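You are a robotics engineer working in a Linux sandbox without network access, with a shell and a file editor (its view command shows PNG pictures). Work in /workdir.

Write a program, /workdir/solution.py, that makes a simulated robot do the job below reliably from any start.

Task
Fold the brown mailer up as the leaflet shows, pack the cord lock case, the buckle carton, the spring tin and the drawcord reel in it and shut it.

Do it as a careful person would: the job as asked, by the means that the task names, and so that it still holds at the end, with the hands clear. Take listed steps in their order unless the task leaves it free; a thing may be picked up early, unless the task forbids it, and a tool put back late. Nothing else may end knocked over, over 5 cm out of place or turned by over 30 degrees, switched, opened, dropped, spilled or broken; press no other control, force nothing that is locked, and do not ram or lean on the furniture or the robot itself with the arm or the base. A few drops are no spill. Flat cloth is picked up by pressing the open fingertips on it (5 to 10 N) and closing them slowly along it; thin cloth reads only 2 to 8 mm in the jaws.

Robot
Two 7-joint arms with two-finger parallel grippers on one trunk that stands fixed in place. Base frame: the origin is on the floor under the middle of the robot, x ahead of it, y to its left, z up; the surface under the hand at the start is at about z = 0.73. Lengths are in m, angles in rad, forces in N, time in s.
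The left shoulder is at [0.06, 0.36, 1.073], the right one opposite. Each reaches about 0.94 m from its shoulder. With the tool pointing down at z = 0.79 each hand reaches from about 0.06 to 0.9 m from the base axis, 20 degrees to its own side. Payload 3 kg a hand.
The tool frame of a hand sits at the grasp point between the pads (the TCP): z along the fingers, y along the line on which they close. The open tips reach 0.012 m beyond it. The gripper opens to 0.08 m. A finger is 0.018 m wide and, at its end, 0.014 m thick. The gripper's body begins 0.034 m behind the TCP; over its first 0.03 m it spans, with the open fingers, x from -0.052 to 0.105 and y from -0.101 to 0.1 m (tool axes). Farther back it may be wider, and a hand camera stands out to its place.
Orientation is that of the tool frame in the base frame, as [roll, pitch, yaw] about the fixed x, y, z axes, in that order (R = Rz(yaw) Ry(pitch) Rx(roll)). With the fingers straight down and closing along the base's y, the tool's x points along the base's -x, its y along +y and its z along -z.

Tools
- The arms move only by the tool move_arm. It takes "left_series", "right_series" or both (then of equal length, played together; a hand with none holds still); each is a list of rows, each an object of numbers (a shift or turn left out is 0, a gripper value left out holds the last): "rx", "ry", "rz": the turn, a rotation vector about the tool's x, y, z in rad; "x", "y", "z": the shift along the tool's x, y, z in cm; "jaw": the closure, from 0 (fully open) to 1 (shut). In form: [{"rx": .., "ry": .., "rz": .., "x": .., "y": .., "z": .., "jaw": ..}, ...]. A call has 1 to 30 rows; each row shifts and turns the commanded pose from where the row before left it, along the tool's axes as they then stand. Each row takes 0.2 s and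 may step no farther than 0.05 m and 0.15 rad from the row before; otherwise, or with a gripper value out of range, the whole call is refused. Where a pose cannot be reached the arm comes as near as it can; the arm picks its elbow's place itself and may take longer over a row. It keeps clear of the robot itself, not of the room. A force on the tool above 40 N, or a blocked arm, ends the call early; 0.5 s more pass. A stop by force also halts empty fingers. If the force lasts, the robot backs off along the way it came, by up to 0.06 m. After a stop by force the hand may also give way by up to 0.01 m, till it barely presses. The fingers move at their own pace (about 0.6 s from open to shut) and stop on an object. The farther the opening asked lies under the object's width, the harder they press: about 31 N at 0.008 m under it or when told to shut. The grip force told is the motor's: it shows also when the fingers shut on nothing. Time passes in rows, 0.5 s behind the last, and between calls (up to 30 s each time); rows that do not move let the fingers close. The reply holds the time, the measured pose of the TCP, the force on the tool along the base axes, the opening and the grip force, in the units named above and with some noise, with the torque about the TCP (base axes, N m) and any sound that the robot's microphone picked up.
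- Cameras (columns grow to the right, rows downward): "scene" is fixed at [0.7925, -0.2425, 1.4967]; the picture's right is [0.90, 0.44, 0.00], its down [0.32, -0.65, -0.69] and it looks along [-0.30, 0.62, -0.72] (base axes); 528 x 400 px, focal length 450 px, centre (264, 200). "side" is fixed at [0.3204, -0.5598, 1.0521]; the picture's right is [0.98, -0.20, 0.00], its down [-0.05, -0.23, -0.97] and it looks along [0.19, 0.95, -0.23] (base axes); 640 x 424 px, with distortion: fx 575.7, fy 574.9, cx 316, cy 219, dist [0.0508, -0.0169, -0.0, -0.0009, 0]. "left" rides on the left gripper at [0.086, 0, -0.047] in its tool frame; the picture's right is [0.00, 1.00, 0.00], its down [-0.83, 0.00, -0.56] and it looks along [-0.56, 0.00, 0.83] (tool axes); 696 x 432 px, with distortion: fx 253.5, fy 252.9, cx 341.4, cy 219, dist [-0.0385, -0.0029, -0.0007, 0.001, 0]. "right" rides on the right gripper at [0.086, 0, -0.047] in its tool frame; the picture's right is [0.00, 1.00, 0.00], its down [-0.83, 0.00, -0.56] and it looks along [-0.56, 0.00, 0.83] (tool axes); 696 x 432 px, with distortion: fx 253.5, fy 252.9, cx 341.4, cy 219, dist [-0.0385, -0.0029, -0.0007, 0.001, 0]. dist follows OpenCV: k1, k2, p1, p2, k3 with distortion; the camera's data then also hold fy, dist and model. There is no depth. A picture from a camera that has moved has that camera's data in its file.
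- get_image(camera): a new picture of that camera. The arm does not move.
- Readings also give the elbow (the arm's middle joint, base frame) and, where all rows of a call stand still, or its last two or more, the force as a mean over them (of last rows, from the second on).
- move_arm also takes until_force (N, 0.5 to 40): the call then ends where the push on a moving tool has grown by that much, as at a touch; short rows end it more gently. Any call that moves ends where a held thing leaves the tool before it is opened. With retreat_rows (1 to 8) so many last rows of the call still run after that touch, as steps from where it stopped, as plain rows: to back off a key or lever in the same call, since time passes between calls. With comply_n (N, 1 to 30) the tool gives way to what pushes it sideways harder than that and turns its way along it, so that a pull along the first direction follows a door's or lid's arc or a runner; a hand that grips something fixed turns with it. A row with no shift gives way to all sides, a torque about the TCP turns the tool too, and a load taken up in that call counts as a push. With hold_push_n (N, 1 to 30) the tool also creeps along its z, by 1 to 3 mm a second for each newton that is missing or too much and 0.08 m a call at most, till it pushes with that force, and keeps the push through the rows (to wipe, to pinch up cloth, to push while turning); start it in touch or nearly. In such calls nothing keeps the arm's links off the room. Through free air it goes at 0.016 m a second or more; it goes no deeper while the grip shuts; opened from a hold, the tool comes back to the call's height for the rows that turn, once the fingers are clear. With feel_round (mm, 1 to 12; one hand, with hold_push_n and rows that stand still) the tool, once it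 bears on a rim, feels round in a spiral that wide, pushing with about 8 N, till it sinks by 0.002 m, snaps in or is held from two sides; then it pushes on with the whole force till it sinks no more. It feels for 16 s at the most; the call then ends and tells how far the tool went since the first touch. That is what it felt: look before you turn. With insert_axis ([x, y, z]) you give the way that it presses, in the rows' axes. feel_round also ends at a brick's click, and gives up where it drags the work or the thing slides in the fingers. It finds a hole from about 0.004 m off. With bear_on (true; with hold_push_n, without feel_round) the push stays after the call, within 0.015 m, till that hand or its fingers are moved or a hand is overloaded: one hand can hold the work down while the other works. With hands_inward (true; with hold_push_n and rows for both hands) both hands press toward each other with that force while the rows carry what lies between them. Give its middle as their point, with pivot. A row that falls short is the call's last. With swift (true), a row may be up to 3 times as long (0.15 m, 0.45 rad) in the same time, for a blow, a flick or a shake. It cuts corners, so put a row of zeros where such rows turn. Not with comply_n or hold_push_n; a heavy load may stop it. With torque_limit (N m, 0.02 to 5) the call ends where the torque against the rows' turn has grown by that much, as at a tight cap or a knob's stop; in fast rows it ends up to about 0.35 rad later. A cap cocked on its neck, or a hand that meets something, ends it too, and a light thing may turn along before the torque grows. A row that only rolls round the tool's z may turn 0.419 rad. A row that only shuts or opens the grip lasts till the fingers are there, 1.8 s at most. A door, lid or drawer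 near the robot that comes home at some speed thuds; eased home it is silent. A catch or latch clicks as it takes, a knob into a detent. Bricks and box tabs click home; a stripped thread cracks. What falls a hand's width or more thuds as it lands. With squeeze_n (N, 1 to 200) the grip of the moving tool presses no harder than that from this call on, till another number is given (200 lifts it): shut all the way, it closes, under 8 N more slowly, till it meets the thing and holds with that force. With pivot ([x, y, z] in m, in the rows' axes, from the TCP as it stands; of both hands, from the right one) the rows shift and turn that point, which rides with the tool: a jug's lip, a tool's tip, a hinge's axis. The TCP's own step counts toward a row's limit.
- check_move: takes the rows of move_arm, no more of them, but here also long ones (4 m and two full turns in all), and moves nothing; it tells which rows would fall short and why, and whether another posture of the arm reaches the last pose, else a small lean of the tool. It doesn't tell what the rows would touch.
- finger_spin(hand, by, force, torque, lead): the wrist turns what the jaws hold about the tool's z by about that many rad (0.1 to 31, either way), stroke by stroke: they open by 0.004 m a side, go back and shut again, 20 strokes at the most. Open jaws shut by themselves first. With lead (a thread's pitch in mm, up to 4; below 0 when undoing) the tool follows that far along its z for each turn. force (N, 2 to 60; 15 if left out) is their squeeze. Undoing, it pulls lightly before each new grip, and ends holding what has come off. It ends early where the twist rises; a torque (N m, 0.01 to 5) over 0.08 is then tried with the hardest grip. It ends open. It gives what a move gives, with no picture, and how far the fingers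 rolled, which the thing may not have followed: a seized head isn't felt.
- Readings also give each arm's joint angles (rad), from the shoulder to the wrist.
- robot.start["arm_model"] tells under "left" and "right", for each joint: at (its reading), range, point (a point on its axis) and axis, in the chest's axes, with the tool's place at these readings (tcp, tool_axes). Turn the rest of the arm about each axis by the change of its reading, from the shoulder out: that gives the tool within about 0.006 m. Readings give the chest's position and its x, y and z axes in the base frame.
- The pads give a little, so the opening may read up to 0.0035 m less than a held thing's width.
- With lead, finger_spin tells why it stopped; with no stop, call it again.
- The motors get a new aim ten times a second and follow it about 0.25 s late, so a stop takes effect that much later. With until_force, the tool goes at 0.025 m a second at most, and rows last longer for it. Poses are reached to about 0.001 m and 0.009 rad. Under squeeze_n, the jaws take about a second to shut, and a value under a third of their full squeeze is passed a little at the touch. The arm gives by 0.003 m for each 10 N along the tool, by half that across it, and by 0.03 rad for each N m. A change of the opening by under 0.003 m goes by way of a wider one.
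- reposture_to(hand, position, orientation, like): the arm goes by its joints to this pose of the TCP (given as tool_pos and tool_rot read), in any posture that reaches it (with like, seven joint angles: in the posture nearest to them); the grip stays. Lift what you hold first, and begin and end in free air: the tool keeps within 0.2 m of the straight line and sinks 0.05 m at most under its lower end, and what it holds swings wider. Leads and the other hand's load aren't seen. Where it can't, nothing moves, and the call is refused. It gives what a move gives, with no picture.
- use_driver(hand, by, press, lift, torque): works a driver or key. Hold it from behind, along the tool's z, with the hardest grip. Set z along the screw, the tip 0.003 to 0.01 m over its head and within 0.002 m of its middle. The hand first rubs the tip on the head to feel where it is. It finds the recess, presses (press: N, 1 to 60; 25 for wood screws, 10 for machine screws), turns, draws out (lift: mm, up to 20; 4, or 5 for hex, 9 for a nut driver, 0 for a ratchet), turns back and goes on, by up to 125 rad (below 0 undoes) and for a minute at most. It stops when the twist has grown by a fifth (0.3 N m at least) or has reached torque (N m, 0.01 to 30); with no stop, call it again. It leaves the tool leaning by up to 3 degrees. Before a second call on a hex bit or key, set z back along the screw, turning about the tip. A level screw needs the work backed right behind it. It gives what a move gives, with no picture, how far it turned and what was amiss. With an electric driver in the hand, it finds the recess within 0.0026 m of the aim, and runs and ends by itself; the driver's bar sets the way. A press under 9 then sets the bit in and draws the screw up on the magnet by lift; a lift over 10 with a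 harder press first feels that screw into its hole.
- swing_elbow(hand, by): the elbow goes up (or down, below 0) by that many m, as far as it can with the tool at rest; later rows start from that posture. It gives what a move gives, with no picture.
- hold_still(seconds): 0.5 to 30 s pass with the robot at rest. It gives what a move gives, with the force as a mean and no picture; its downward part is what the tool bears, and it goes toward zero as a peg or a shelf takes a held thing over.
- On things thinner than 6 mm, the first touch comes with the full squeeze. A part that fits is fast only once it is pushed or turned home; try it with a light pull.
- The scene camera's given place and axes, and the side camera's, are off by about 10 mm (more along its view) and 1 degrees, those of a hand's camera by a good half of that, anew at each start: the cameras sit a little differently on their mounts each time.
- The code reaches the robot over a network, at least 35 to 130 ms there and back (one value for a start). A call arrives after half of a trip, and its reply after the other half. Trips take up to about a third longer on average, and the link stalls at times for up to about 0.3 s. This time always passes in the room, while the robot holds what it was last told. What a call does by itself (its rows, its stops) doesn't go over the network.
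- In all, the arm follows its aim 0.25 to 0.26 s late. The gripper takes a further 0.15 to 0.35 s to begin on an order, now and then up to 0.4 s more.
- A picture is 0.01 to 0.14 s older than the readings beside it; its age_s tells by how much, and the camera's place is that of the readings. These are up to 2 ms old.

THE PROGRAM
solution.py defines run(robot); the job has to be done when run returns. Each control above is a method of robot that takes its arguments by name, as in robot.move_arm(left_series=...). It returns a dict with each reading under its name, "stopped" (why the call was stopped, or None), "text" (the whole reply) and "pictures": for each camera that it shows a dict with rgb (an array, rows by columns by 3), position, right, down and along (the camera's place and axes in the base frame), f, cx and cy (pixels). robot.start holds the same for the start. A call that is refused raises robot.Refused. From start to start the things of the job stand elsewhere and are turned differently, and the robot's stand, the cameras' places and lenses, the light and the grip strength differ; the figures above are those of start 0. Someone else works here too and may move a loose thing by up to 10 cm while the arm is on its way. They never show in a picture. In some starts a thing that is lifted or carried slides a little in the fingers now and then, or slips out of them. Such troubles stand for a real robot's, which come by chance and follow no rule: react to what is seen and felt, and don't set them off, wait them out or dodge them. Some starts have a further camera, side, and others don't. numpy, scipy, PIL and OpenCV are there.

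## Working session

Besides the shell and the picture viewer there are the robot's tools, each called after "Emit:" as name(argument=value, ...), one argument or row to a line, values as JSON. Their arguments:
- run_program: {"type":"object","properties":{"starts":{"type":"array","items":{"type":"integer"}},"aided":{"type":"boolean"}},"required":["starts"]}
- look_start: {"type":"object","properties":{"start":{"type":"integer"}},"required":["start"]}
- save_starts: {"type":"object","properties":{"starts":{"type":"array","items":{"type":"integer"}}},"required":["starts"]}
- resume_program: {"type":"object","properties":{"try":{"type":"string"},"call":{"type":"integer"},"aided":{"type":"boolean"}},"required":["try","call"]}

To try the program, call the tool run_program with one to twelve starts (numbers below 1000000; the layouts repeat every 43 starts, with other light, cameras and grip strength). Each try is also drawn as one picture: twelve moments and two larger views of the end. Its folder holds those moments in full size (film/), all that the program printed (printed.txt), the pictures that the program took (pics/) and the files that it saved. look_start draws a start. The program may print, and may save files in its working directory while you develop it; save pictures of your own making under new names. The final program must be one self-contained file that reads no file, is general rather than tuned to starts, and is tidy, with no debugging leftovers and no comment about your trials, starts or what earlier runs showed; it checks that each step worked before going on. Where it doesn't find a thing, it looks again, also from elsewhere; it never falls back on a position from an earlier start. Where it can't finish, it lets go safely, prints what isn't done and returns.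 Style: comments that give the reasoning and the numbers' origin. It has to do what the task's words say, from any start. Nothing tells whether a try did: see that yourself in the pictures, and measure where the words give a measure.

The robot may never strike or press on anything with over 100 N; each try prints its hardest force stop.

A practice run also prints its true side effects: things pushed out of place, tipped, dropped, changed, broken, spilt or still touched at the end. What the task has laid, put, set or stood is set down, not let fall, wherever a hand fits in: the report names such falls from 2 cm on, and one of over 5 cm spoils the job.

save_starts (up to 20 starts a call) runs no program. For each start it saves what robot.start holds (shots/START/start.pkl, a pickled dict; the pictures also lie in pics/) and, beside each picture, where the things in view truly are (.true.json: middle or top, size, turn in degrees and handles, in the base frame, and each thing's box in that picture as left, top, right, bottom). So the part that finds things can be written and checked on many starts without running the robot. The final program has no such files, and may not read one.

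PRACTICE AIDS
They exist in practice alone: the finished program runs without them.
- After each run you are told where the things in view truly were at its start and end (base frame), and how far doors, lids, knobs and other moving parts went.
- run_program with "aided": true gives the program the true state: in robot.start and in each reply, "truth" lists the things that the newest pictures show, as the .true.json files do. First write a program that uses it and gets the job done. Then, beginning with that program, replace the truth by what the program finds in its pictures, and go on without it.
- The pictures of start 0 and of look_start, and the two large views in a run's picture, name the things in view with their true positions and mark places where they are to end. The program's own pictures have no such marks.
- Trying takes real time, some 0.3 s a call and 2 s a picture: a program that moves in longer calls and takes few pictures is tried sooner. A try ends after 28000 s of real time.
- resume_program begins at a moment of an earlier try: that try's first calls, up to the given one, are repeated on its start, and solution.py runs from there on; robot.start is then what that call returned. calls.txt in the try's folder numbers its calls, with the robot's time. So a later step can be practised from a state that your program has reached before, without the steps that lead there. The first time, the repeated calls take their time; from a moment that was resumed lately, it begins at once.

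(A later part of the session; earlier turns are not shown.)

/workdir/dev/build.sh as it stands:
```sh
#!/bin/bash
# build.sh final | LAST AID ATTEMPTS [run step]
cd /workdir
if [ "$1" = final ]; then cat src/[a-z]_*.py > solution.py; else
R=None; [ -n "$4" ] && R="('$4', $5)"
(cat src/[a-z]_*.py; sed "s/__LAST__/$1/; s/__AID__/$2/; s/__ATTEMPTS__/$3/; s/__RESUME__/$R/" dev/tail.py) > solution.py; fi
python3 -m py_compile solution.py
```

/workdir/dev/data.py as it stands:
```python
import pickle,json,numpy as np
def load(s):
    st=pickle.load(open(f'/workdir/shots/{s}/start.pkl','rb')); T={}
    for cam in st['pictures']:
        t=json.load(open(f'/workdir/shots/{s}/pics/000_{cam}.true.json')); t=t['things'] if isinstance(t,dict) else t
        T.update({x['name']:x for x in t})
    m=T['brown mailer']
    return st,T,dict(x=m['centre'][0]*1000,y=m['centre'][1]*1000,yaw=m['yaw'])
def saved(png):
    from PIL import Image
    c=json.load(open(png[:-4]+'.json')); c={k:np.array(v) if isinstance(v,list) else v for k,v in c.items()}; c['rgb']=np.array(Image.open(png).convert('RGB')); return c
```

```bash
cd /workdir; cat src/g_fold.py
```

```text
# ---------------------------------------------------------------- raising the front and back walls
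# A crease springs back: bent to an angle, it comes to rest at about 0.6 of what that angle has over 14 degrees.
# So whatever has to stay up by itself is bent well beyond its place. Waypoints are in the mailer's frame.

def turned_round(way):
    """The same waypoints with the camera on the other side of the fingers."""
    return [(w[0], w[1] @ np.diag([-1.0, -1.0, 1.0]), *w[2:]) for w in way]


def variants():
    """The ways of doing a thing from either side, with the camera either way round."""
    return [lambda way, side=side, turn=turn: turn(on_side(side, way)) for side in (1, -1) for turn in (list, turned_round)]


def tip_corners(opening=0):
    """The corners of the fingertips' end, in the tool frame."""
    return np.array([(x, side * (13.5 + opening / 2), TIP) for x in (-9, 9) for side in (-1, 1)])


def wedge(turn, roll, tilt, y, z):
    """The shut fingertips before the front wall, with their foremost corner at y and their lowest at z."""
    R = rot(X, tilt) @ rot(Y, roll) @ rot(Z, turn) @ down(-Y)
    corners = tip_corners() @ R.T
    return vec(35, y - corners[:, 1].max(), z - corners[:, 2].min()), R, 0


def raise_front(bot):
    """One hand holds the blank down; the other works a corner of its fingertips under the front wall's edge.

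    The fingertips are as blunt as the card is thick. Pressed against the edge (at y = -113), they roll so that
    the corner in touch carries it up, then swivel the other corner in below it, and rock back onto their heel.
    """
    if bot.state.get('front', 0) > 40:
        return
    start = wedge(-8, 0, 2, -124, 20)
    wriggle = [wedge(*w) for w in ((-8, 5, 3, -109.5, 0), (-8, 11, 5, -109, 0), (0, 11, 6, -109, 0), (8, 11, 7, -108.5, 0),
                                   (8, 8, 15, -107.5, 0), (8, 4, 24, -105, 0), (4, 0, 25, -102, 3))]
    push = [wedge(0, 0, 25, -55.5 - 48 * cos(a) - HALF_CARD * sin(a), 48 * sin(a) - 7.6) for a in range(20, 106, 5)]
    work = [start, wriggle[1], wriggle[5], push[8], push[-1]]
    # The holding fingertips touch at z = 18; 7 mm more give about 20 N.
    holds = [turn([(vec(x, y, z), lean(away, 25) @ down(away), 58) for z in (50, 23, 11)])
             for x, y, away in ((35, 35, Y), (-30, 66, -X)) for turn in (list, turned_round)]
    options = []
    for worker in OTHER:
        bot.set_frame(worker, bot.state)
        bot.set_frame(OTHER[worker], bot.state)
        for variant in variants():
            q, cost = bot.plan(worker, variant(work))
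            for hold in holds if cost < UNREACHABLE else ():
                swept = bot.arm[worker].balls(q)
                total = cost + bot.plan(OTHER[worker], variant(hold), None, swept)[1]
                options.append((total, worker, variant, variant(hold), swept))
    if not options:
        raise Trouble('the front wall is out of reach')
    _, worker, variant, hold, swept = min(options, key=lambda option: option[0])
    holder = OTHER[worker]
    bot.approach(holder, hold, swept)
    bot.go(holder, hold[1:2], step=15)
    bot.holding[holder] = 'base'
    bot.go(holder, hold[2:] * 2, step=4)
    bot.approach(worker, variant(work))
    bot.go(worker, variant([wedge(-8, 0, 2, -121, 4)]), step=8)
    bot.go(worker, variant([wedge(-8, 0, 2, -120, 0)] * 2 + [wedge(-8, 0, 2, -109.5, 0)]), step=2, again=0)
    # Where the edge is as seen, it holds the hand back by 3 mm; the rest is what the look was off by.
    off = bot.short(worker)[1] + 3
    for _ in range(3):
        if off < 1.2:
            break
        bot.shift(worker, 2 * Y, step=2, again=0)
        wriggle = [moved(w, y=2) for w in wriggle]
        off = bot.short(worker)[1] + 3
    bot.go(worker, variant([moved(w, y=off) for w in wriggle]), step=1.5, turn=0.035, again=0)
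    bot.go(worker, variant(push), step=6)
    bot.wait(3)
    bot.go(worker, variant(push[::-3] + [moved(push[2], y=-30, z=10)]), step=15)
    bot.rise(worker)
    bot.release(holder)
    bot.rise(holder)
    bot.check(worker, {'front': (55, 20)})


def front_grip(angle, lift=0, opening=None, up=50, x=63, tilt=25):
    """The jaws on the front wall, which stands at this angle; the hand leans outward along the wall."""
    Q = rot(X, 90 - angle)
    return vec(x, -55.5, HALF_CARD + lift) + Q @ Z * up, Q @ lean(X, tilt) @ down(X), opening


def pinch(bot, hand, way, kind, leave_room=None):
    """Comes in along the way's first two waypoints and shuts the jaws on the card."""
    bot.approach(hand, way, leave_room)
    bot.holding[hand] = kind
    bot.go(hand, way[1:2], step=15)
    bot.grip(hand, 0)
    still_pinched(bot, hand)


def still_pinched(bot, hand):
    if not 1.5 < bot.width(hand) < 8:
        raise Trouble(f'the {hand} hand has no hold of the {bot.holding[hand]}')


def carry_places(start, goal, step=20):
    """The places that the blank passes, turning about its middle (y = 80), which goes straight."""
    def middle(place):
        return vec(place['x'] - 80 * sin(place['yaw']), place['y'] + 80 * cos(place['yaw']))

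    turn = wrap(goal['yaw'] - start['yaw'])
    places = []
    for share in np.linspace(0, 1, 2 + int(max(distance(start, goal), 4 * abs(turn)) / step)):
        (x, y), yaw = middle(start) + share * (middle(goal) - middle(start)), start['yaw'] + share * turn
        places.append({'x': x + 80 * sin(yaw), 'y': y - 80 * cos(yaw), 'yaw': yaw})
    return places


def bring(bot, goal):
    """Carries the mailer to the goal by its front wall, in two goes where one arm cannot turn it so far."""
    def way_of(hand, variant, tilt, places):
        angle = max(64, bot.state['front'])
        # Lifted by 45 mm it clears what lies about; the tuck's end trails on the table.
        grips = variant([front_grip(a, lift, w, up, 58, tilt) for a, lift, w, up in
                         ((angle, 0, 44, 95), (angle, 0, 44, 49), (max(angle, 70), 45, 0, 49), (max(angle, 70), 0, 0, 49))])
        way = grips[:2]
        for place, grip in [(place, grips[2]) for place in places] + [(places[-1], grips[3])]:
            R = rot(Z, place['yaw'])
            way.append(bot.to_frame(hand, (vec(place['x'], place['y'], TABLE) + R @ grip[0], R @ grip[1])))
        return way

    for _ in range(3):
        if near(bot.state, goal, 20, 6):
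            return
        for hand in OTHER:
            bot.release(hand)
            bot.set_frame(hand, bot.state)
        whole = carry_places(bot.state, goal, 60)
        options = []
        for penalty, places in ((0, whole), (8, whole[:len(whole) // 2 + 1])):
            options += [(bot.plan(hand, way_of(hand, variant, tilt, places))[1] + penalty, hand, variant, tilt, places)
                        for hand in OTHER for variant in variants() for tilt in (0, 25)]
            cost, *best = min(options, key=lambda option: option[0])
            if cost < 8:
                break
        hand, places = best[0], best[-1]
        pinch(bot, hand, way_of(*best), 'front wall')
        way = way_of(*best)
        bot.go(hand, way[2:-1], step=20, turn=0.1)
        bot.go(hand, way[-1:], step=12)
        bot.expect(places[-1])
        bot.release(hand)
        bot.rise(hand)
        bot.look([hand], {'front': 15})
    if not near(bot.state, goal, 20, 6):
        raise Trouble('the mailer is not at the place of work')


def tip_up_base(bot):
    """The back wall has no free edge to get under. So the lid is held down and the base is swung up about the
    back crease by the front wall; laid down again, it leaves the lid standing off the table."""
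    def grip(angle, opening=None, up=48):
        return front_grip(angle, 0, opening, up, 55, 0)

    def tipped(angle):
        # The front wall leans back meanwhile, so that the hand can stay nearly upright.
        return moved(grip(angle + np.interp(angle, [0, 25, 65], [72, 50, 30])), y=111 * (1 - cos(angle)), z=111 * sin(angle))

    if bot.state.get('back', 0) > 12:
        return
    bring(bot, bot.first_place)
    angle = max(64, bot.state['front'])
    hold = [(vec(-64, 165, z), lean(-X, 25) @ down(-X), 70) for z in (40, 22, 12)]
    work = [grip(angle, 44, 95), grip(angle), tipped(25), tipped(50), tipped(65), grip(125)]
    bot.set_frame('right', bot.state)
    bot.approach('left', hold, bot.sweep('right', work))
    bot.holding['left'] = 'lid'
    bot.go('left', hold[1:2])
    bot.go('left', hold[2:] * 2, step=4)
    pinch(bot, 'right', work, 'front wall')
    bot.go('right', [tipped(a) for a in [*range(0, 65, 5), *range(65, 29, -5)]], step=12)
    bot.shift('left', 20 * Z, vec(-130, 0, 50), vec(0, -40, 100))
    del bot.holding['left']
    bot.go('right', [tipped(a) for a in range(25, -1, -5)], step=12)
    still_pinched(bot, 'right')
    bot.go('right', [grip(a) for a in [*range(79, 126, 7), 125]])
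    bot.wait(4)
    bot.go('right', [grip(a) for a in range(121, 71, -7)])
    bot.release('right')
    bot.rise('right')
    bot.check('right', {'front': (70, 15), 'back': (21, 11)})


def raise_back(bot):
    """The left hand's fingers get under the tuck's end and push lid and back wall over; the right holds a flap down."""
    def push(angle, reach, tilt):
        return touching(vec(0, 55.5 + reach * cos(angle), reach * sin(angle)), lean(Y, tilt) @ down(-Y), (9, 0, TIP), 0)

    if bot.state['back'] > 65:
        return
    bring(bot, bot.first_place)
    angle = bot.state['back']
    # Toward the end the fingers slide down to the back wall, so that its crease bends and not the lid's.
    way = [moved(push(angle - 5, 226, 12), z=50), push(angle - 5, 226, 12), push(angle, 205, 15)] + [
        push(*p) for p in ((30, 200, 18), (40, 192, 20), (50, 185, 25), (60, 180, 30), (70, 178, 35), (80, 175, 35),
                           (90, 175, 35), (100, 172, 35), (110, 160, 35), (118, 120, 35), (124, 90, 35), (130, 80, 35),
                           (136, 80, 35)) if p[0] > angle + 5]
    hold = [(vec(180, 0, z), lean(X, 18) @ down(X), 80) for z in (30, 10.5)]
    bot.approach('right', hold)
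    bot.holding['right'] = 'flap'
    bot.go('right', hold[1:] * 2, step=5)
    bot.approach('left', way)
    bot.go('left', way[1:-6], step=20)
    bot.go('left', way[-6:-1], step=15)
    bot.go('left', way[-1:], step=5)
    bot.wait(12)
    bot.expect({'back': 74})
    bot.go('left', way[:-10:-1] + [push(55, 215, 20)], step=25)
    bot.rise('left')
    bot.release('right')
    bot.rise('right')
    bot.check('right', {'back': (76, 12), 'lid': (2, 10)})


# ---------------------------------------------------------------- ears and side walls
# Waypoints are written for the right side and mirrored for the left.

def lid_grip(hand, angle, lift=0, opening=None, out=0, bend=0):
    """The jaws on the lid's upper corner, the back wall standing at this angle."""
    Q, way_in = rot(X, angle + bend), unit([-1, -1, 0])
    crease = vec(0, 55.5, HALF_CARD + lift) + rot(X, angle) @ Y * 58
    return on_side(SIDE[hand], [(crease + Q @ (vec(74, 99.5, 0) - out * way_in), Q @ axes(way_in, -Z), opening)])[0]


def hold_lid(bot, hand):
    """Takes the lid's corner, where the hand is out of the other's way, slides the mailer to the place of work
    and presses it down."""
    if bot.holding.get(hand) == 'lid':
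        return
    if not near(bot.state, bot.place, 200, 15):
        bring(bot, bot.place)
    angle, bend = bot.state['back'], bot.state.get('lid', 0)
    bot.set_frame(hand, bot.state)
    way = [lid_grip(hand, angle, 0, 60, 70, bend), lid_grip(hand, angle, bend=bend)]
    shift = rot(Z, -bot.state['yaw']) @ vec(bot.place['x'] - bot.state['x'], bot.place['y'] - bot.state['y'], 0)
    pinch(bot, hand, way + [moved(lid_grip(hand, *p), *shift) for p in ((92, 0), (70, 85))], 'lid')
    if not near(bot.state, bot.place, 15, 4):
        bot.release(OTHER[hand])
        bot.set_frame(hand, bot.place)
        bot.go(hand, [lid_grip(hand, angle, 2, bend=bend)], step=15, turn=0.05)
        bot.expect(bot.place)
    bot.go(hand, [lid_grip(hand, angle, -4, bend=bend)], step=2)
    bot.go(hand, [lid_grip(hand, 82, -4)], step=6)
    bot.expect({'back': 82, 'lid': 0})


def back_ear_start(angle):
    """The rear finger's pad behind the back ear; the open jaws then reach round it."""
    out = rot(Z, -0.6 * max(angle, 0)) @ X
    opening = np.interp(angle, [10, 50], [44, 26])
    point = vec(90, 59, 32) + rot(Z, -angle) @ vec(35, HALF_CARD, 0)
    return touching(point, lean(out, 22) @ down(out), (-9, -opening / 2, TIP), opening)


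def ear_push(angle, y, way, reach, tilt):
    """The inner finger of the open hand against an ear hinged at y; way: +1 for the front ear, -1 for the back one."""
    along, normal = vec(cos(angle), way * sin(angle), 0), vec(sin(angle), -way * cos(angle), 0)
    # The middle of the fingertip keeps this far from the card's middle.
    away = HALF_CARD + 7.5 * abs(normal[0]) + 9 * abs(normal[1])
    return touching(vec(90, y, 30) + reach * along + away * normal, lean(-Y, tilt) @ down(-Y), (0, 47.5, TIP), 80)


def fold_ears(bot, hand):
    """Bends both ears of a side to 145 degrees, so that they rest at about 73."""
    def back(angle):
        return ear_push(angle, 59, -1, 38, 15)

    def front(angle, more=0):
        return ear_push(angle, -55.5 - 25 * cos(bot.state['front']) - more, 1, 36, 0)

    first = back_ear_start(-12)
    parts = [([moved(first, 45, 0, 30), moved(first, 30), first], 45),
             ([back_ear_start(a) for a in range(0, 81, 10)], 10),
             ([back_ear_start(a) for a in (60, 40, 20)] + [moved(back_ear_start(20), *d) for d in ((40, -10, 10), (60, -20, 60))]
              + [moved(back(28), 35, -10, 50), moved(back(28), 30)], 45),
             ([back(a) for a in range(28, 149, 10)], 10),
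             ([back(a) for a in range(138, 57, -20)] + [moved(back(58), 20), moved(back(58), 20, -10, 48)]
              + [moved(front(-15, 6), z=48), front(-15, 6)], 45),
             ([front(a) for a in range(0, 146, 12)], 10),
             ([front(a) for a in range(120, 59, -20)] + [moved(front(60), 30, 0, 60)], 45)]
    ears = {f'{hand} front ear': (73, 25), f'{hand} back ear': (73, 25)}
    if all(bot.state.get(ear, 0) > 48 for ear in ears):
        return
    bot.approach(hand, on_side(SIDE[hand], [w for way, _ in parts for w in way[::2]]))
    for way, step in parts:
        bot.go(hand, on_side(SIDE[hand], way), step=step)
    bot.rise(hand)
    bot.check(hand, ears)


def flap_ramp(angle, tilt, y=-28):
    """The side of the shut fingers, 22 mm from their end, under the tip of the side flap (122 mm long)."""
    tip = vec(93.4, y, HALF_CARD) + rot(Y, -angle) @ vec(122, 0, -HALF_CARD)
    return touching(tip, lean(X, tilt) @ down(X), (-9, 0, TIP - 22), 0)


def flap_peg(x, z, tilt, turn, y):
    """The shut fingertips with their innermost corner at x and z."""
    R = lean(X, tilt) @ down(rot(Z, -turn) @ X)
    corner = min(tip_corners() @ R.T, key=lambda corner: corner[0])
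    return vec(x - corner[0], y, z - corner[2]), R, 0


def raise_flap(bot, hand):
    """The other hand lifts the mailer by 85 mm; this one gets under the side flap, which rises on it as the
    mailer comes down again, and pushes it upright."""
    def holder_at(lift):
        # Aloft, the back wall is let lean back, or the base would hang down.
        return lid_grip(holder, np.interp(lift, [0, 40], [78, 70]), lift)

    holder, side = OTHER[hand], SIDE[hand]
    lifts = vec(85, 80, 73, 65, 55, 45, 35, 25, 15, 7, 0, -3.5)
    heights = np.maximum(0, 0.92 * lifts)
    ramp = [moved(flap_ramp(np.degrees(np.arcsin((heights[0] - z) / 122)), 29, -15), 3, 0, z) for z in heights]
    under = [moved(ramp[0], 28, 0, 40), moved(ramp[0], 28), ramp[0]]
    up = [flap_ramp(a, 35) for a in (44, 50, 56)] + [flap_peg(95 + 98 * cos(a), HALF_CARD + 98 * sin(a), 35, 0, -28)
                                                    for a in range(64, 95, 6)]
    bot.approach(hand, on_side(side, [moved(under[0], z=30)] + under + ramp[::3] + up[::2]))
    bot.go(holder, [holder_at(z) for z in (3, 20, 85)], step=20, turn=0.1)
    try:
        bot.go(hand, on_side(side, under), step=18)
        bot.together({holder: [holder_at(z) for z in lifts], hand: on_side(side, ramp)}, step=12)
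    except Trouble:
        # What is held aloft is set down before it is let go of.
        bot.go(holder, [holder_at(0)], step=12, again=0)
        raise
    bot.go(hand, on_side(side, up), step=12)
    bot.wait(2)
    bot.go(hand, on_side(side, up[::-2] + [moved(up[0], 30)]), step=30)
    bot.rise(hand)
    bot.check(hand, {f'{hand} outer wall': (46, 18)})
    still_pinched(bot, holder)


def prepare_side(bot, hand):
    """Folds in the ears of this hand's side, and leaves the side flap resting half raised."""
    holder = OTHER[hand]
    if bot.state.get(f'{hand} outer wall', 0) > 28:
        return
    hold_lid(bot, holder)
    fold_ears(bot, hand)
    raise_flap(bot, hand)
    # If the lid has slid in the jaws, it is taken anew for the next step.
    if np.abs(bot.to_frame(holder, (vec(bot.state['x'], bot.state['y'], TABLE), np.eye(3)))[0]).max() > 5:
        bot.release(holder)


# ---------------------------------------------------------------- rolling the side walls in

def straddle(pad, z, opening, y=-12):
    """The jaws across the side wall, the inner pad at x = pad and the fingertips at z."""
    return vec(pad + opening / 2, y, z + TIP), down(-Y), opening


def corner_grip(x, y, z, opening, turn, tilt=0, roll=0):
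    """The jaws aslant across the front corner, given by the outer finger's pad."""
    out, along = rot(Z, -turn) @ X, rot(Z, -turn) @ Y
    return touching(vec(x, y, z), lean(out, tilt) @ lean(-along, roll) @ down(-along), (0, -opening / 2, TIP), opening)


def flap_upright(bot, hand):
    """Waypoints from beside the resting flap till it stands nearly upright, with the hand turning meanwhile."""
    angle = min(bot.state[f'{hand} outer wall'] - 13, 50)
    ramp = [flap_ramp(a, np.interp(a, [25, 45], [25, 35])) for a in np.linspace(angle, 60, 5)]
    return [moved(ramp[0], 25, 0, 40), moved(ramp[0], 25)] + ramp + [flap_peg(135, 91, 35, 30, -25)]


def seat_wall(bot, hand, y):
    """Closes the jaws on the doubled wall and presses its top down with the palm till both tabs click home."""
    def both_pads(z, opening, x=90):
        return straddle(x - opening / 2, z, opening, y)

    def go(way, **options):
        bot.go(hand, on_side(SIDE[hand], way), **options)

    go([straddle(*p, y) for p in ((52, 33, 45), (57, 28, 40), (62, 24, 35), (67, 22, 30), (72, 22, 24), (78, 22, 18))], step=4)
    bot.clicks = 0
    # The wall is three cards thick, 9.4 mm. The tabs slip into their slots only while it is held lightly.
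    for light in (9, 7, 4):
        go([both_pads(20, 14, 88)] * 2, step=6)
        bot.grip(hand, 0)
        if bot.width(hand) > 16:
            raise Trouble(f'the {hand} inner wall is jammed')
        bot.grip(hand, light)
        go([both_pads(12, light)], step=3)
        go([both_pads(9, light)] * 2, step=3)
        go([both_pads(9, 14)] * 3)
        go([straddle(70, 9, 30, y)] * 2 + [straddle(70, 25, 30, y)])
        if bot.clicks >= 2:
            break
    bot.rise(hand)
    bot.expect({'front': 89, 'back': 89, f'{hand} front ear': 90, f'{hand} back ear': 90})
    bot.check(hand, {f'{hand} outer wall': (90, 8), f'{hand} wall top': (86, 20), f'{hand} inner wall': (94, 30)})


def roll_right(bot):
    """The inner wall fits between the front and back walls only if both stand upright. The left hand sets the
    back wall so; the right catches the front wall with its outer finger while the inner one folds the flap over."""
    hold_lid(bot, 'left')
    up = flap_upright(bot, 'right') + [flap_peg(*p) for p in ((128, 93, 35, 60, -25), (120, 94, 32, 90, -28),
                                                              (107, 95, 26, 110, -30), (95, 96, 18, 125, -34))]
    catch = [corner_grip(120, -78, 76, 56, 55, 20, 4)] + [
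        corner_grip(*p, 66, 70, 23, 12) for p in ((110, -90, 68), (100, -92, 58), (92, -90, 49), (92, -74, 49), (92, -57, 49))]
    fold = [corner_grip(*p) for p in ((93, -56.5, 48, 64, 60, 18, 12), (94, -56, 47, 60, 50, 11, 12), (95, -55, 43, 56, 43, 4, 8))]
    square = [corner_grip(*p) for p in ((97, -55, 42, 54, 25), (98, -52, 42, 52, 10), (98, -40, 40, 50, 0), (97, -22, 35, 50, 0))]
    bot.approach('right', up + catch + fold + square)
    bot.go('right', up[1:] + catch[:2], step=11)
    bot.go('left', [lid_grip('left', 92, -6, bend=-1)], step=8)
    bot.go('right', catch[2:], step=8)
    bot.go('right', fold, step=5, turn=0.08)
    bot.go('right', square, step=6, turn=0.1)
    seat_wall(bot, 'right', -22)


def roll_left(bot):
    """Both walls now stay up. The outer finger pushes the flap over, the inner one draws its end down inside."""
    bring(bot, bot.place)
    angle = bot.state['front']
    pinch(bot, 'right', [front_grip(angle, 0, 50, 100), front_grip(angle)], 'front wall')
    bot.go('right', [front_grip(90, -3.5)] * 2, step=2)
    up = flap_upright(bot, 'left') + [flap_peg(*p) for p in ((128, 93, 35, 60, -20), (120, 94, 32, 90, -12),
                                                             (107, 95, 26, 90, -12), (95, 96, 18, 90, -12))]
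    over = [straddle(*p) for p in ((90, 98, 50), (72, 88, 50), (60, 76, 50), (50, 63, 55))]
    inside = [straddle(*p) for p in ((48, 50, 55), (47, 44, 50), (47, 35, 50))]
    bot.approach('left', on_side(-1, up + over + inside))
    for way, step in ((up[1:], 12), (over, 8), (inside, 5)):
        bot.go('left', on_side(-1, way), step=step)
    seat_wall(bot, 'left', -12)
    bot.park('right')


# ---------------------------------------------------------------- shutting the lid

def sideways(tilt=75):
    return lean(X, tilt) @ down(-X)


def hold_ledge(bot, hand):
    """Lays both fingers on a side wall's top (61 mm high) and presses with about 12 N."""
    def ledge(z):
        return touching(vec(91, -17, 61 + z), sideways(79), (-9, 0, TIP), 50)

    if bot.holding.get(hand) == 'ledge':
        return
    way = on_side(SIDE[hand], [moved(ledge(30), 50), ledge(12), ledge(0), ledge(-6)])
    bot.approach(hand, way)
    bot.holding[hand] = 'ledge'
    bot.go(hand, way[1:3], step=25)
    bot.go(hand, way[3:] * 2, step=3)


def bend_tuck(bot):
    """The left hand pinches the tuck and turns it about its crease; the lid gives way by about an eighth of that."""
    def grip(angle, out=0, opening=None):
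        lid, R = -0.12 * angle, lean(X, 55) @ down(-X)
        Q = rot(X, angle + lid)
        return vec(0, 55.5, 59.5) + rot(X, lid) @ Z * 107.6 + Q @ (vec(62, 0, 35) - out * R[:, 2]), Q @ R, opening

    if bot.state.get('tuck', 0) > 32:
        return
    bring(bot, bot.place)
    hold_ledge(bot, 'right')
    angle = bot.state.get('tuck', 0)
    pinch(bot, 'left', on_side(-1, [grip(angle, 50, 50), grip(angle), grip(50), grip(100), grip(50, 60)]), 'tuck')
    bot.go('left', on_side(-1, [grip(a) for a in [*np.arange(angle, 100, 9), *[100] * 5, *range(95, 49, -9)]]))
    bot.grip('left', 24)
    bot.go('left', on_side(-1, [grip(50, 60)]))
    del bot.holding['left']
    bot.rise('left')
    bot.check('left', {'tuck': (47, 17)})


def bend_wing(bot, hand):
    """A finger pushes the wing round from behind; the jaws then squeeze it flat on the lid, so that it rests at 93."""
    def push(angle):
        opening, reach = np.interp(angle, [30, 70, 90, 135], [10, 40, 40, 28]), np.interp(angle, [60, 90, 135], [40, 27, 32])
        # The front finger pushes first, with its outer face; from 90 degrees on it pulls with its pad.
        spot = (9, -opening / 2 - np.interp(angle, [70, 90], [13.5, 0]), TIP)
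        return touching(vec(82, 55.5, 120) + rot(Z, -angle) @ vec(reach, HALF_CARD, 0), sideways(), spot, opening)

    def go(way, **options):
        bot.go(hand, on_side(SIDE[hand], way), **options)

    if bot.state.get(f'{hand} wing', 0) > 84:
        return
    bring(bot, bot.place)
    hold_ledge(bot, OTHER[hand])
    behind = moved(push(-12), y=22)
    bot.approach(hand, on_side(SIDE[hand], [moved(behind, 40), behind, push(50), push(135)]))
    go([behind])
    go([push(a) for a in range(0, 91, 10)], step=8)
    go([push(a) for a in range(99, 136, 9)], step=6)
    (x, _, z), R, _ = moved(push(135), -3)
    go([(vec(x, 51, z), R, 18), (vec(x, 53, z), R, 10)])
    go([(vec(x, 54, z), R, 3)] * 6)
    go([(vec(x, 45, z), R, 50)] * 3 + [(vec(x + 90, 45, z), R, 50)])
    bot.rise(hand)
    bot.check(hand, {f'{hand} wing': (95, 14)})


def shut_lid(bot):
    """The right hand's open jaws stand like a roof over the lid's front edge: the rear finger presses the lid
    down while the front one steers the tuck in behind the front wall."""
    def on_lid(slope):
        point = vec(68, 55.5, 59.5) + rot(X, -slope) @ vec(0, -90, HALF_CARD)
        return touching(point, sideways(), (-9, -13.5, TIP), 0)

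    def roof(slope, tuck, tilt):
        """The front pad on the tuck, 30 mm from its crease; opened so far that the rear fingertip meets the lid."""
        hinge, lid = vec(20, 55.5, 59.5), rot(X, -slope)
        point = hinge + lid @ (-107.6 * Y + rot(X, tuck) @ vec(0, -30, HALF_CARD))
        opening = min(80, (HALF_CARD - (point - hinge) @ lid[:, 2]) / (rot(X, tilt)[:, 1] @ lid[:, 2]))
        return touching(point, lean(-Y, tilt) @ down(X), (0, opening / 2, TIP), opening)

    def flat(y, z, opening):
        """Upright, given by the rear pad."""
        return touching(vec(20, y, z), down(X), (0, -opening / 2, TIP), opening)

    bring(bot, bot.place) if bot.state.get('lid', 0) < 10 else None
    hold_ledge(bot, 'left')
    if bot.state.get('lid', 0) < 18:
        # The lid is first pushed down from behind, so that it rests leaning forward.
        bot.approach('right', [moved(on_lid(98), 60), on_lid(98), on_lid(30)])
        bot.go('right', [on_lid(98)])
        bot.go('right', [on_lid(a) for a in range(90, 29, -5)], step=10)
        bot.go('right', [on_lid(a) for a in range(40, 71, 10)] + [moved(on_lid(70), 40, 0, 30)])
        bot.expect({'lid': 27})
    if bot.state['lid'] < 70:
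        way = [roof(*r) for r in ((56, 46, 5), (48, 48, 5), (42, 56, 5), (38, 70, 5), (35, 85, 6), (33, 98, 7),
                                  (31, 110, 8), (28, 110, 11), (24, 109, 14), (20, 106, 16))]
        bot.approach('right', [moved(way[0], z=30)] + way)
        bot.go('right', way, step=5)
        # The rear finger keeps the lid down while the front one rises clear of the front wall.
        p, R, opening = way[-1]
        _, y, z = p + R @ vec(0, -opening / 2, TIP)
        bot.go('right', [flat(y, z - 2, opening + 4), flat(y, 64, opening + 8)], step=4, turn=0.06)
        bot.go('right', [flat(y, 100, 0), flat(-35, 100, 0), flat(-35, 80, 0)], step=15)
    else:
        bot.approach('right', [flat(-35, 110, 0), flat(-35, 60, 0)])
    bot.go('right', [flat(-35, 59.5, 0)] * 2, step=4)
    bot.wait(2)
    bot.rise('right')
    bot.release('left')
    bot.rise('left')
    bot.expect({'lid': 90, 'tuck': 90})
    bot.look_from_both_sides()
    if abs(bot.state['lid'] - 90) > 6:
        raise Trouble('the lid has not stayed shut')
```

```bash
cd /workdir; cat src/h_run.py dev/tail.py dev/mock2.py
```

```text
# ---------------------------------------------------------------- the job

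STEPS = [('finding the things', survey),
         ('making room', make_room),
         ('raising the front wall', raise_front),
         ('bending the back crease', tip_up_base),
         ('raising the back wall', raise_back),
         ('folding in the left ears', lambda bot: prepare_side(bot, 'left')),
         ('folding in the right ears', lambda bot: prepare_side(bot, 'right')),
         ('rolling in the right wall', roll_right),
         ('rolling in the left wall', roll_left),
         *[(f'packing the {name}', lambda bot, name=name: pack(bot, name)) for name in PACKING],
         ('bending the tuck', bend_tuck),
         ('bending the left wing', lambda bot: bend_wing(bot, 'left')),
         ('bending the right wing', lambda bot: bend_wing(bot, 'right')),
         ('shutting the lid', shut_lid)]
ATTEMPTS = 4


def achieve(bot, name, step):
    """Tries a step till its checks pass; before each new attempt the hands let go and the mailer is found anew."""
    for attempt in range(ATTEMPTS):
        try:
            if attempt and bot.place:
                bot.look_from_both_sides()
            step(bot)
            return True
        except (Trouble, bot.robot.Refused) as trouble:
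            print(f'{name}: {trouble}')
            bot.let_go()
    return False


def run(robot):
    bot = Bot(robot)
    for number, (name, step) in enumerate(STEPS):
        if not achieve(bot, name, step):
            print('Not done:', ', '.join(name for name, _ in STEPS[number:]))
            return
    print('The mailer is folded, packed and shut.')


# ================= DEV ONLY =================
import pickle, time, json, os, sys
np.set_printoptions(precision=1, suppress=True, linewidth=200)
LAST = __LAST__
RESUME = __RESUME__
AID = __AID__
TN = {'front wall': 'front', 'back wall': 'back', 'tuck flap': 'tuck', 'left lid wing': 'left wing', 'right lid wing': 'right wing'}
AB = {'front': 'F', 'back': 'B', 'lid': 'L', 'tuck': 'T'}
for s_ in ('left', 'right'):
    for a_, b_ in (('outer wall', 'O'), ('wall top', 'P'), ('inner wall', 'I'), ('front ear', 'fe'), ('back ear', 'be'), ('wing', 'W')): AB[s_ + ' ' + a_] = s_[0] + b_
class Count:
    def __init__(s, robot): s._r = robot; s.n = 0; s.Refused = robot.Refused; s.start = robot.start; s.T = {}; s.fresh = set(); s.note(robot.start); s.clock = 0
    def note(s, r):
        t = r.get('truth') or []; t = t['things'] if isinstance(t, dict) else t
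        s.T.update({x['name']: x for x in t}); s.fresh = {x['name'] for x in t}; s.clock = r.get('clock', 0)
    def __getattr__(s, name):
        def call(**kw):
            s.n += 1; r = getattr(s._r, name)(**kw); s.note(r)
            notes = [l for l in r['text'].split('\n') if l and not l.startswith(('clock', 'left_', 'right_', 'chest', 'left joints allow', 'right joints allow', 'stopped', 'stops so far', 'picture'))]
            if notes and name != 'get_image': print(f'[{s.n}] NOTE', notes)
            if r.get('stopped'): print(f'[{s.n}] STOP', r['stopped'][:150])
            return r
        return call
    def true(s):
        m = s.T.get('brown mailer')
        if not m: return None
        st = {'x': m['centre'][0] * 1000, 'y': m['centre'][1] * 1000, 'yaw': m['yaw']}
        for n, t in s.T.items():
            k = TN.get(n[13:], n[13:])
            if 'now' in t and k in AB: st[k] = t['now']
        return st
_Bot = Bot
class Bot(_Bot):
    def say(s, *a): print(f'[{s.robot.n}]', *a)
    def angles(s, hand):
        t = s.robot.true()
        if not t: return ''
        m = s.robot.T['brown mailer']; R, o = s.frame[hand]; d = R.T @ (np.array(m['centre']) * 1000 - o)
        return ' '.join(f"{AB[k]}={v:.0f}{'' if any(TN.get(n[13:], n[13:]) == k for n in s.robot.fresh) else '?'}" for k, v in t.items() if k in AB and abs(v) > 2.5) + f" M({d[0]:.0f},{d[1]:.0f},{d[2]:.0f}) y{wrap(m['yaw'] - np.degrees(np.arctan2(R[1, 0], R[0, 0]))):.0f} t{m['tilt']}"
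    def together(s, ways, *a, **kw):
        f = sys._getframe(1)
        while f.f_code.co_name in ('go', 'grip', 'shift', 'rise'): f = f.f_back
        try: super().together(ways, *a, **kw)
        finally:
            for h in ways: s.say('   ', f'{f.f_code.co_name}:{f.f_lineno}', h[0], np.round(s.pose(h)[0]).astype(int), 'e', s.short(h), 'F', s.force(h), 'w', round(s.width(h), 1), '|', s.angles(h), 'q', s.joints(h)[0])
    def swing(s, hand, way, leave_room=None):
        s.lastplan = None; super().swing(hand, way, leave_room); q, c = s.lastplan
        s.say('   swing', hand[0], f'cost {c:.1f}', q[0], '' if np.abs(q[0] - s.joints(hand)[0]).max() < 0.15 else f'DIFFERS {s.joints(hand)[0]}')
    def plan(s, *a):
        s.lastplan = super().plan(*a); return s.lastplan
    def shot(s, hand, picture=None):
        picture = s.robot.get_image(camera=hand)['pictures'][hand]
        s.taken.append(dict(n=s.robot.n, hand=hand, reply={k: v for k, v in s.reply.items() if k.startswith(('left', 'right'))}, true=s.robot.true(), things={k: v for k, v in s.robot.T.items() if k in ITEMS}))
        return super().shot(hand, picture)
    def report(s, t, share, prior, doubt, hands):
        e = {k: wrap(s.state.get(k, 0) - t.get(k, 0)) if k not in 'xy' else s.state[k] - t[k] for k in s.state}
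        d = rot(Z, -t['yaw']) @ vec(e['x'], e['y'], 0)
        s.say('LOOK', ''.join(h[0] for h in hands), f"{share:.2f} err({d[0]:.1f},{d[1]:.1f}) {e['yaw']:.1f}", ' '.join(f'{AB[k]}{s.state[k]:.0f}({e[k]:+.0f})' for k in e if k in AB and (abs(e[k]) > 2.5 or k in doubt)))
        return e, d
    def look(s, hands, doubt=None):
        prior = dict(s.state); t0 = time.time(); fail = None
        try: super().look(hands, doubt)
        except Trouble as e: fail = e
        t = s.robot.true(); s.looks.append(dict(n=s.robot.n, count=len(hands), prior=prior, doubt=doubt or {}, got=dict(s.state), share=SHARE[0]))
        if t:
            e, d = s.report(t, SHARE[0], prior, doubt or {}, hands)
            if AID and (fail or np.abs(d).max() > 4 or abs(e['yaw']) > 2.5 or any(abs(e[k]) > 12 for k in (doubt or {}))):
                s.say('!!! AIDED', fail); fail = None; s.expect({k: v for k, v in t.items() if k in 'x y yaw' or k in (doubt or {})})
                for h in hands: s.set_frame(h, s.state)
        else: s.say('LOOK', f'{SHARE[0]:.2f}', {AB.get(k, k): round(v) for k, v in s.state.items()})
        if fail: raise fail
    def spot(s, name, shots, area):
        ok = super().spot(name, shots, area); t = s.robot.T.get(name)
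        if ok and t: i = s.items[name]; s.say('SPOT', name, f"({i['x']:.0f},{i['y']:.0f}) err({i['x'] - t['centre'][0] * 1000:.1f},{i['y'] - t['centre'][1] * 1000:.1f}) {0 if is_round(name) else wrap(2 * (i['yaw'] - t['yaw'])) / 2:.0f} score {i['score']:.2f}")
        else: s.say('SPOT', name, ok and s.items[name])
        return ok
SHARE = [0]; _fit = fit_mailer
def fit_mailer(*a):
    r = _fit(*a); SHARE[0] = r[1]; return r
KEEP = ('aim', 'frame', 'room', 'high', 'mount', 'state', 'items', 'holding', 'first_place', 'place')
def run(robot):
    t0 = time.time(); r = Count(robot); first = 0
    if RESUME:
        log = pickle.load(open(f'/workdir/runs/{RESUME[0]}/log.pkl', 'rb')); first = RESUME[1]
        r.start = {**robot.start, **log['model']}
    bot = Bot(r); bot.taken = []; bot.looks = []; marks = {}
    if RESUME:
        m = log['marks'][first]; room = Room.__new__(Room); room.__dict__ = m['room']; m['room'] = room; r.T = {**m.pop('T'), **r.T}; m.pop('n'); bot.__dict__.update(m)
    try:
        for number, (name, step) in list(enumerate(STEPS))[first:LAST + 1]:
            bot.say(f'=== {number} {name} t={r.clock:.0f} real {time.time() - t0:.0f}')
            if number: marks[number] = pickle.loads(pickle.dumps({**{k: getattr(bot, k) for k in KEEP}, 'room': bot.room.__dict__, 'T': r.T, 'n': r.n}))
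            if not achieve(bot, name, step): print('Not done:', name); break
            if number == 0:
                bot.say('room', bot.room.edge, bot.room.wall, bot.room.foot(bot.place['y']), bot.first_place, bot.place, bot.mount)
                if r.true(): bot.report(r.true(), 0, {}, {}, '')
        else:
            if LAST + 1 < len(STEPS): marks[LAST + 1] = pickle.loads(pickle.dumps({**{k: getattr(bot, k) for k in KEEP}, 'room': bot.room.__dict__, 'T': r.T, 'n': r.n}))
    finally:
        bot.say(f'=== end t={r.clock:.0f} real {time.time() - t0:.0f}', bot.angles('left'))
        if not getattr(robot, 'mock', 0): pickle.dump(dict(marks=marks, taken=bot.taken, looks=bot.looks, mount=bot.mount, model={k: r.start[k] for k in ('arm_model', 'chest position', 'chest axes')}), open('log.pkl', 'wb'))
ATTEMPTS = __ATTEMPTS__
"""kinematics-only check of src/ over the layouts: mock2.py [-v] starts..."""
import sys,glob,time,os
os.environ['OMP_NUM_THREADS']=os.environ['OPENBLAS_NUM_THREADS']='1'
from data import *
exec(compile(''.join(open(f).read() for f in sorted(glob.glob('/workdir/src/[a-z]_*.py'))),'/workdir/solution.py','exec'))
cv2.setNumThreads(1)
np.set_printoptions(precision=1,suppress=True,linewidth=200)
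VERB='-v' in sys.argv
class Mock:
    class Refused(Exception): pass
    def __init__(s,n):
        s.st,s.T,s.m=load(n); st=s.st; s.arm={h:Arm(st['arm_model'][h],st['chest position'],st['chest axes']) for h in OTHER}
        s.q={h:np.array([st[h+'_joint angles']]) for h in OTHER}; s.w={h:.08 for h in OTHER}; s.t=0; s.cmd={h:[x[0] for x in s.arm[h].forward(s.q[h])[:2]] for h in OTHER}
        s.start=dict(st,**s.reply()); s.reset(); s.bot=None
    def reset(s): s.near={}; s.g=s.c=999; s.cost=0; s.slack=9; s.jump=0
    def reply(s):
        r=dict(stopped=None,text='click click',clock=s.t)
        for h,a in s.arm.items():
            p,R,_,_=a.forward(s.q[h]); r.update({h+'_tool_pos':p[0]/1000,h+'_tool_rot':Rotation.from_matrix(R[0]).as_euler('xyz'),h+'_ft_force':[0,0,0],h+'_width':s.w[h],h+'_joint angles':s.q[h][0]})
        return r
    def check(s):
        B={h:s.arm[h].balls(s.q[h]) for h in OTHER}; g=gap(B['left'],B['right'])[0]; c=min(s.bot.room.clearance(b)[0] for b in B.values())
        s.g=min(s.g,g); s.c=min(s.c,c); s.slack=min(s.slack,*[np.minimum(s.q[h]-a.low,a.high-s.q[h]).min() for h,a in s.arm.items()])
        if VERB and min(g,c)<0:
            f=sys._getframe(1)
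            while f.f_code.co_name in('go','grip','shift','rise','together','move_arm','reposture_to','swing','approach'): f=f.f_back
            key=(f.f_code.co_name,f.f_lineno,'arm' if g<c else 'room'); b=B['left']; wl=s.bot.room.wall-b[0][0,:,1]-b[1]
            D=np.linalg.norm(B['left'][0][0][:,None]-B['right'][0][0],axis=2)-b[1][:,None]-b[1]
            if min(g,c)<s.near.get(key,(0,))[0]: s.near[key]=(round(min(g,c)),tuple(map(int,np.unravel_index(D.argmin(),D.shape))) if g<c else ('wall',int(wl.argmin()),round(wl.min())),s.q['left'][0],s.q['right'][0])
    def move_arm(s,left_series=None,right_series=None,**kw):
        S={h:x for h,x in(('left',left_series),('right',right_series)) if x}
        for i in range(max(map(len,S.values()))):
            for h,x in S.items():
                row=x[i]; p,R=s.cmd[h]; d=np.array([row.get(c,0) for c in'xyz'])*10; rv=[row.get('r'+c,0) for c in'xyz']
                assert np.linalg.norm(d)<=50 and np.linalg.norm(rv)<=.15
                s.cmd[h]=p+R@d,R@Rotation.from_rotvec(rv).as_matrix(); q,_=s.arm[h].solve(s.q[h],*s.cmd[h],10); s.jump=max(s.jump,np.abs(q-s.q[h]).max()); s.q[h]=q
                if 'jaw' in row: s.w[h]=.08*(1-row['jaw'])
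            s.t+=.2; s.check()
        s.t+=.6; return s.reply()
    def reposture_to(s,hand,position,orientation,like):
        s.cmd[hand]=np.array(position)*1000,Rotation.from_euler('xyz',orientation).as_matrix(); q0=s.q[hand]; q1,_=s.arm[hand].solve(np.array([like]),*s.cmd[hand],10)
        for u in np.linspace(0,1,12): s.q[hand]=q0+(q1-q0)*u; s.check()
        s.t+=3; s.cost=max(s.cost,s.bot.lastcost); return s.reply()
    def hold_still(s,seconds): s.t+=seconds; return s.reply()
_Bot=Bot
class Bot(_Bot):
    def plan(s,*a): r=super().plan(*a); s.lastcost=r[1]; return r
    def shot(s,hand,picture=None): return super().shot(hand,s.robot.st['pictures'][hand]) if s.robot.t==0 else s.first[hand]
    def look(s,hands,doubt=None):
        for h in hands: s.set_frame(h,s.state)
    def spot(s,name,shots,area):
        if name not in s.items: t=s.robot.T[name]; s.items[name]=dict(x=t['centre'][0]*1000,y=t['centre'][1]*1000,yaw=0 if is_round(name) else t['yaw'])
        return True
    def width(s,hand):
        f=sys._getframe(1); return f.f_locals['grasp'][1] if 'grasp' in f.f_locals else super().width(hand)
still_pinched=lambda *a:None
_shift=shift_item
def shift_item(bot,name,swept): bot.shifts+=name[0]; return _shift(bot,name,swept)
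for n in [int(a) for a in sys.argv[1:] if a!='-v']:
    r=Mock(n); bot=r.bot=Bot(r); bot.first={h:bot.shot(h) for h in OTHER}; bot.shifts=''
    find_blank=lambda shots:r.m; fine_fit=lambda *a:(r.m,1); o=''; t0=time.time()
    for i,(name,step) in enumerate(STEPS):
        r.reset(); t=r.t; c=time.time()
        try: step(bot)
        except Trouble as e:
            o+=f' !!{i} {e}'
            if VERB: import traceback; print([(f.name,f.lineno) for f in traceback.extract_tb(e.__traceback__)],r.q)
            break
        for k,v in r.near.items(): print('     ',k,v)
        if VERB: print(i,name,f'sim {r.t-t:.0f} cpu {time.time()-c:.1f} cost {r.cost:.1f} gap {r.g:.0f} room {r.c:.0f} slack {r.slack:.2f} jump {r.jump:.2f}')
        bad=(f'c{r.cost:.0f}'*int(r.cost>12)+f'g{r.g:.0f}'*int(r.g<5)+f'r{r.c:.0f}'*int(r.c<5 and i>0)+f's{r.slack:.2f}'*int(r.slack<.03)+f'j{r.jump:.1f}'*int(r.jump>.6))
        if bad: o+=f' {i}:{bad}'
    bot.place=bot.place or ROOM; bot.first_place=bot.first_place or ROOM; print(n,f"X{bot.first_place['x']:.0f}/{bot.place['x']:.0f} Y{bot.place['y']:.0f} sim {r.t:.0f} cpu {time.time()-t0:.0f} [{bot.shifts}]",o,flush=True)
```

```bash
cd /workdir; cat src/c_find.py; dev/build.sh 99 1 1
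```

```text
# name: (length, width, height); a round thing has no turn to find.
ITEMS = {'spring tin': (41, 41, 20), 'cord lock case': (64, 44, 22),
         'buckle carton': (62, 40, 21), 'drawcord reel': (42, 42, 21)}
GRID = 1.5


def is_round(name):
    return ITEMS[name][0] == ITEMS[name][1]


def item_looks(name, shot):
    """What tells the item from the table: an image, the height at which the pattern lies, and the least score."""
    if name == 'drawcord reel':
        return np.clip(shot.rosy - 0.3, 0, 0.4) / 0.4, 11, 0.35
    if name == 'spring tin':
        return np.clip(-shot.yellow - 0.15, 0, 0.3) / 0.3, 10, 0.35
    if name == 'cord lock case':
        return np.clip(shot.rosy, -0.1, 0.2) * (np.abs(shot.yellow) < 0.4) / 0.2, 13, 0.15
    return shot.light, 21, 0.08


def item_pattern(name, yaw):
    """A pattern that sums to nought; its positive and negative parts each weigh one."""
    span = np.arange(-33, 34) * GRID
    u = np.abs(span[:, None] * cos(yaw) + span * sin(yaw))
    v = np.abs(span * cos(yaw) - span[:, None] * sin(yaw))
    length, width, _ = ITEMS[name]
    # Distance outside the item's outline.
    out = np.hypot(u, v) - length / 2 if is_round(name) else np.maximum(u - length / 2, v - width / 2)
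    if is_round(name):
        return blur(np.float32((out < 0) / (out < 0).sum() - (out > 12) / (out > 12).sum()), 4)
    if name == 'cord lock case':
        # Two rows of three orange cord locks, 19 mm apart, in a bluish rim.
        high = np.minimum(np.hypot(u, v - 9.5), np.hypot(u - 19, v - 9.5)) < 7
        low = (out > -3) & (out < 4)
    else:
        # A white margin between the darker print and the shade round the carton.
        high = (out < 0) & (out > -6)
        low = ((out > 0) & (out < 7)) | ((u < 22) & (v < 11))
    return blur(np.float32(high / high.sum() - low / low.sum()), 0.7)


def find_item(name, shot, room, state, area):
    """The item's x, y, yaw and score within area = (x from, x to, y from, y to), or None."""
    image, height, least = item_looks(name, shot)
    xs, ys = (np.arange(low - 33 * GRID, high + 34 * GRID, GRID) for low, high in (area[:2], area[2:]))
    view, seen = shot.from_above(np.float32(image), xs, ys, height)
    # The mailer, the leaflet and the table's edge would mislead, and so would the two bright round things.
    seen &= ~shot.on_mailer(state, xs, ys, height) & (xs[:, None] < room.foot(ys) + 20) & (xs[:, None] > room.edge + 5)
    if is_round(name):
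        view = cv2.morphologyEx(view, cv2.MORPH_CLOSE, np.ones((13, 13)))  # fills in the white label
    else:
        bright = np.float32((shot.rosy > 0.5) | (shot.yellow < -0.35))
        seen &= blur(shot.from_above(bright, xs, ys, height)[0], 4) < 0.08
    seen = np.float32(seen)
    # What isn't seen takes the shade of its surroundings.
    view = view * seen + (1 - seen) * blur(view * seen, 8) / np.maximum(blur(seen, 8), 1e-4)
    possible = (cv2.blur(seen, (31, 31)) > 0.85) & room.on_table(xs[:, None], ys, 5)
    yaws = [0] if is_round(name) else np.arange(0, 180, 6)
    scores = np.array([cv2.matchTemplate(view, item_pattern(name, yaw), cv2.TM_CCORR) for yaw in yaws])
    scores *= possible[33:-33, 33:-33]
    k, row, column = np.unravel_index(np.argmax(scores), scores.shape)
    best = scores[k, row, column]
    if best < least:
        return None
    # The middle of the peak is steadier than its top.
    turns = np.arange(-3, 4) if len(yaws) > 1 else np.zeros(1, int)
    near = np.pad(scores, ((0, 0), (5, 5), (5, 5)))[(k + turns) % len(yaws), row:row + 11, column:column + 11]
    weights = np.maximum(near - 0.85 * best, 0)
    dk, dr, dc = ((weights * (i - i.mean())).sum() / weights.sum() for i in np.indices(near.shape))
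    return {'x': xs[row + 33] + dr * GRID, 'y': ys[column + 33] + dc * GRID, 'yaw': 6 * (k + dk), 'score': best}


class Room:
    """What bounds the free table: its front edge, the wall on the left and the leaflet at the back."""

    XS, YS = np.arange(150, 1050, 2.0), np.arange(-450, 850, 2.0)

    def __init__(self, shots, blank):
        xs, ys = self.XS, self.YS
        # The floor is darker than the table, and the wall throws a dark seam some 22 mm before its face.
        ahead = np.hstack([s[:, np.abs(ys - blank['y']) < 350] for s in self.slopes(shots, 0)])
        self.edge = self.line(ahead, xs, 150, blank['x'])
        across = np.vstack([-s[np.abs(xs - self.edge - 200) < 180] for s in self.slopes(shots, 1)])
        self.wall = self.line(across.T, ys, blank['y'] + 250, 850) + 22
        self.feet = self.leaflet_foot(shots, blank)
        # The leaflet is 265 mm high and leans back by 0.6 of its height.
        self.leaflet = np.array([(x + 0.6 * z + 15, y, TABLE + z) for x, y in zip(self.feet[::20], ys[::20])
                                 if x < xs[-1] for z in range(25, 266, 40)]).reshape(-1, 3)

    def slopes(self, shots, axis):
        """Each shot's change of brightness along the axis; NaN where there is card or no view."""
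        for shot in shots:
            light, seen = shot.from_above(shot.light, self.XS, self.YS)
            bare = seen & (shot.from_above(shot.brown, self.XS, self.YS)[0] < 0.5)
            bare = cv2.erode(np.uint8(bare), np.ones((9, 9))) > 0
            yield np.where(bare, np.gradient(blur(light, 1.5), axis=axis), np.nan)

    @staticmethod
    def line(values, places, low, high):
        """The place between low and high where the values are high all along; rows are places."""
        counted = np.isfinite(values).sum(1) > 40
        typical = np.zeros(len(places))
        typical[counted] = np.nanmedian(values[counted], axis=1)
        return float(places[np.argmax(typical * (places > low) * (places < high))])

    def leaflet_foot(self, shots, blank):
        """For each y, where the leaflet stands: 30 mm before the nearest of its brown drawings."""
        xs, ys = self.XS, self.YS
        drawn = np.zeros((len(xs), len(ys)), bool)
        for shot in shots:
            brown, seen = shot.from_above(shot.brown * (shot.rosy > 0.05), xs, ys)
            patches = np.uint8(seen & (brown > 0.7) & ~shot.on_mailer(blank, xs, ys, 0, 15))
            drawn |= cv2.morphologyEx(patches, cv2.MORPH_OPEN, np.ones((13, 13))) > 0
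        drawn &= (xs[:, None] > self.edge + 370) & (ys > self.wall - 720) & (ys < self.wall - 30)
        nearest = np.float32(np.where(drawn.any(0), xs[drawn.argmax(0)] - 30, xs[-1]))
        # The sheet goes on between the drawings and 50 mm beyond them; to the right stands another like it.
        feet = cv2.erode(nearest[None], np.ones((1, 51)))[0]
        right = ys < self.wall - 560
        feet[right] = np.minimum(feet[right], feet[~right][:75].min())
        return feet

    def foot(self, y):
        return np.interp(y, self.YS, self.feet)

    def on_table(self, x, y, margin):
        return (x > self.edge + margin) & (x < self.foot(y) - margin) & (y < self.wall - margin)

    def clearance(self, balls):
        """The least distance to the wall or the leaflet, for each set of balls."""
        centres, radii = balls
        least = (self.wall - centres[:, :, 1] - radii).min(1)
        return np.minimum(least, gap(balls, (self.leaflet, vec(15)))) if len(self.leaflet) else least
```

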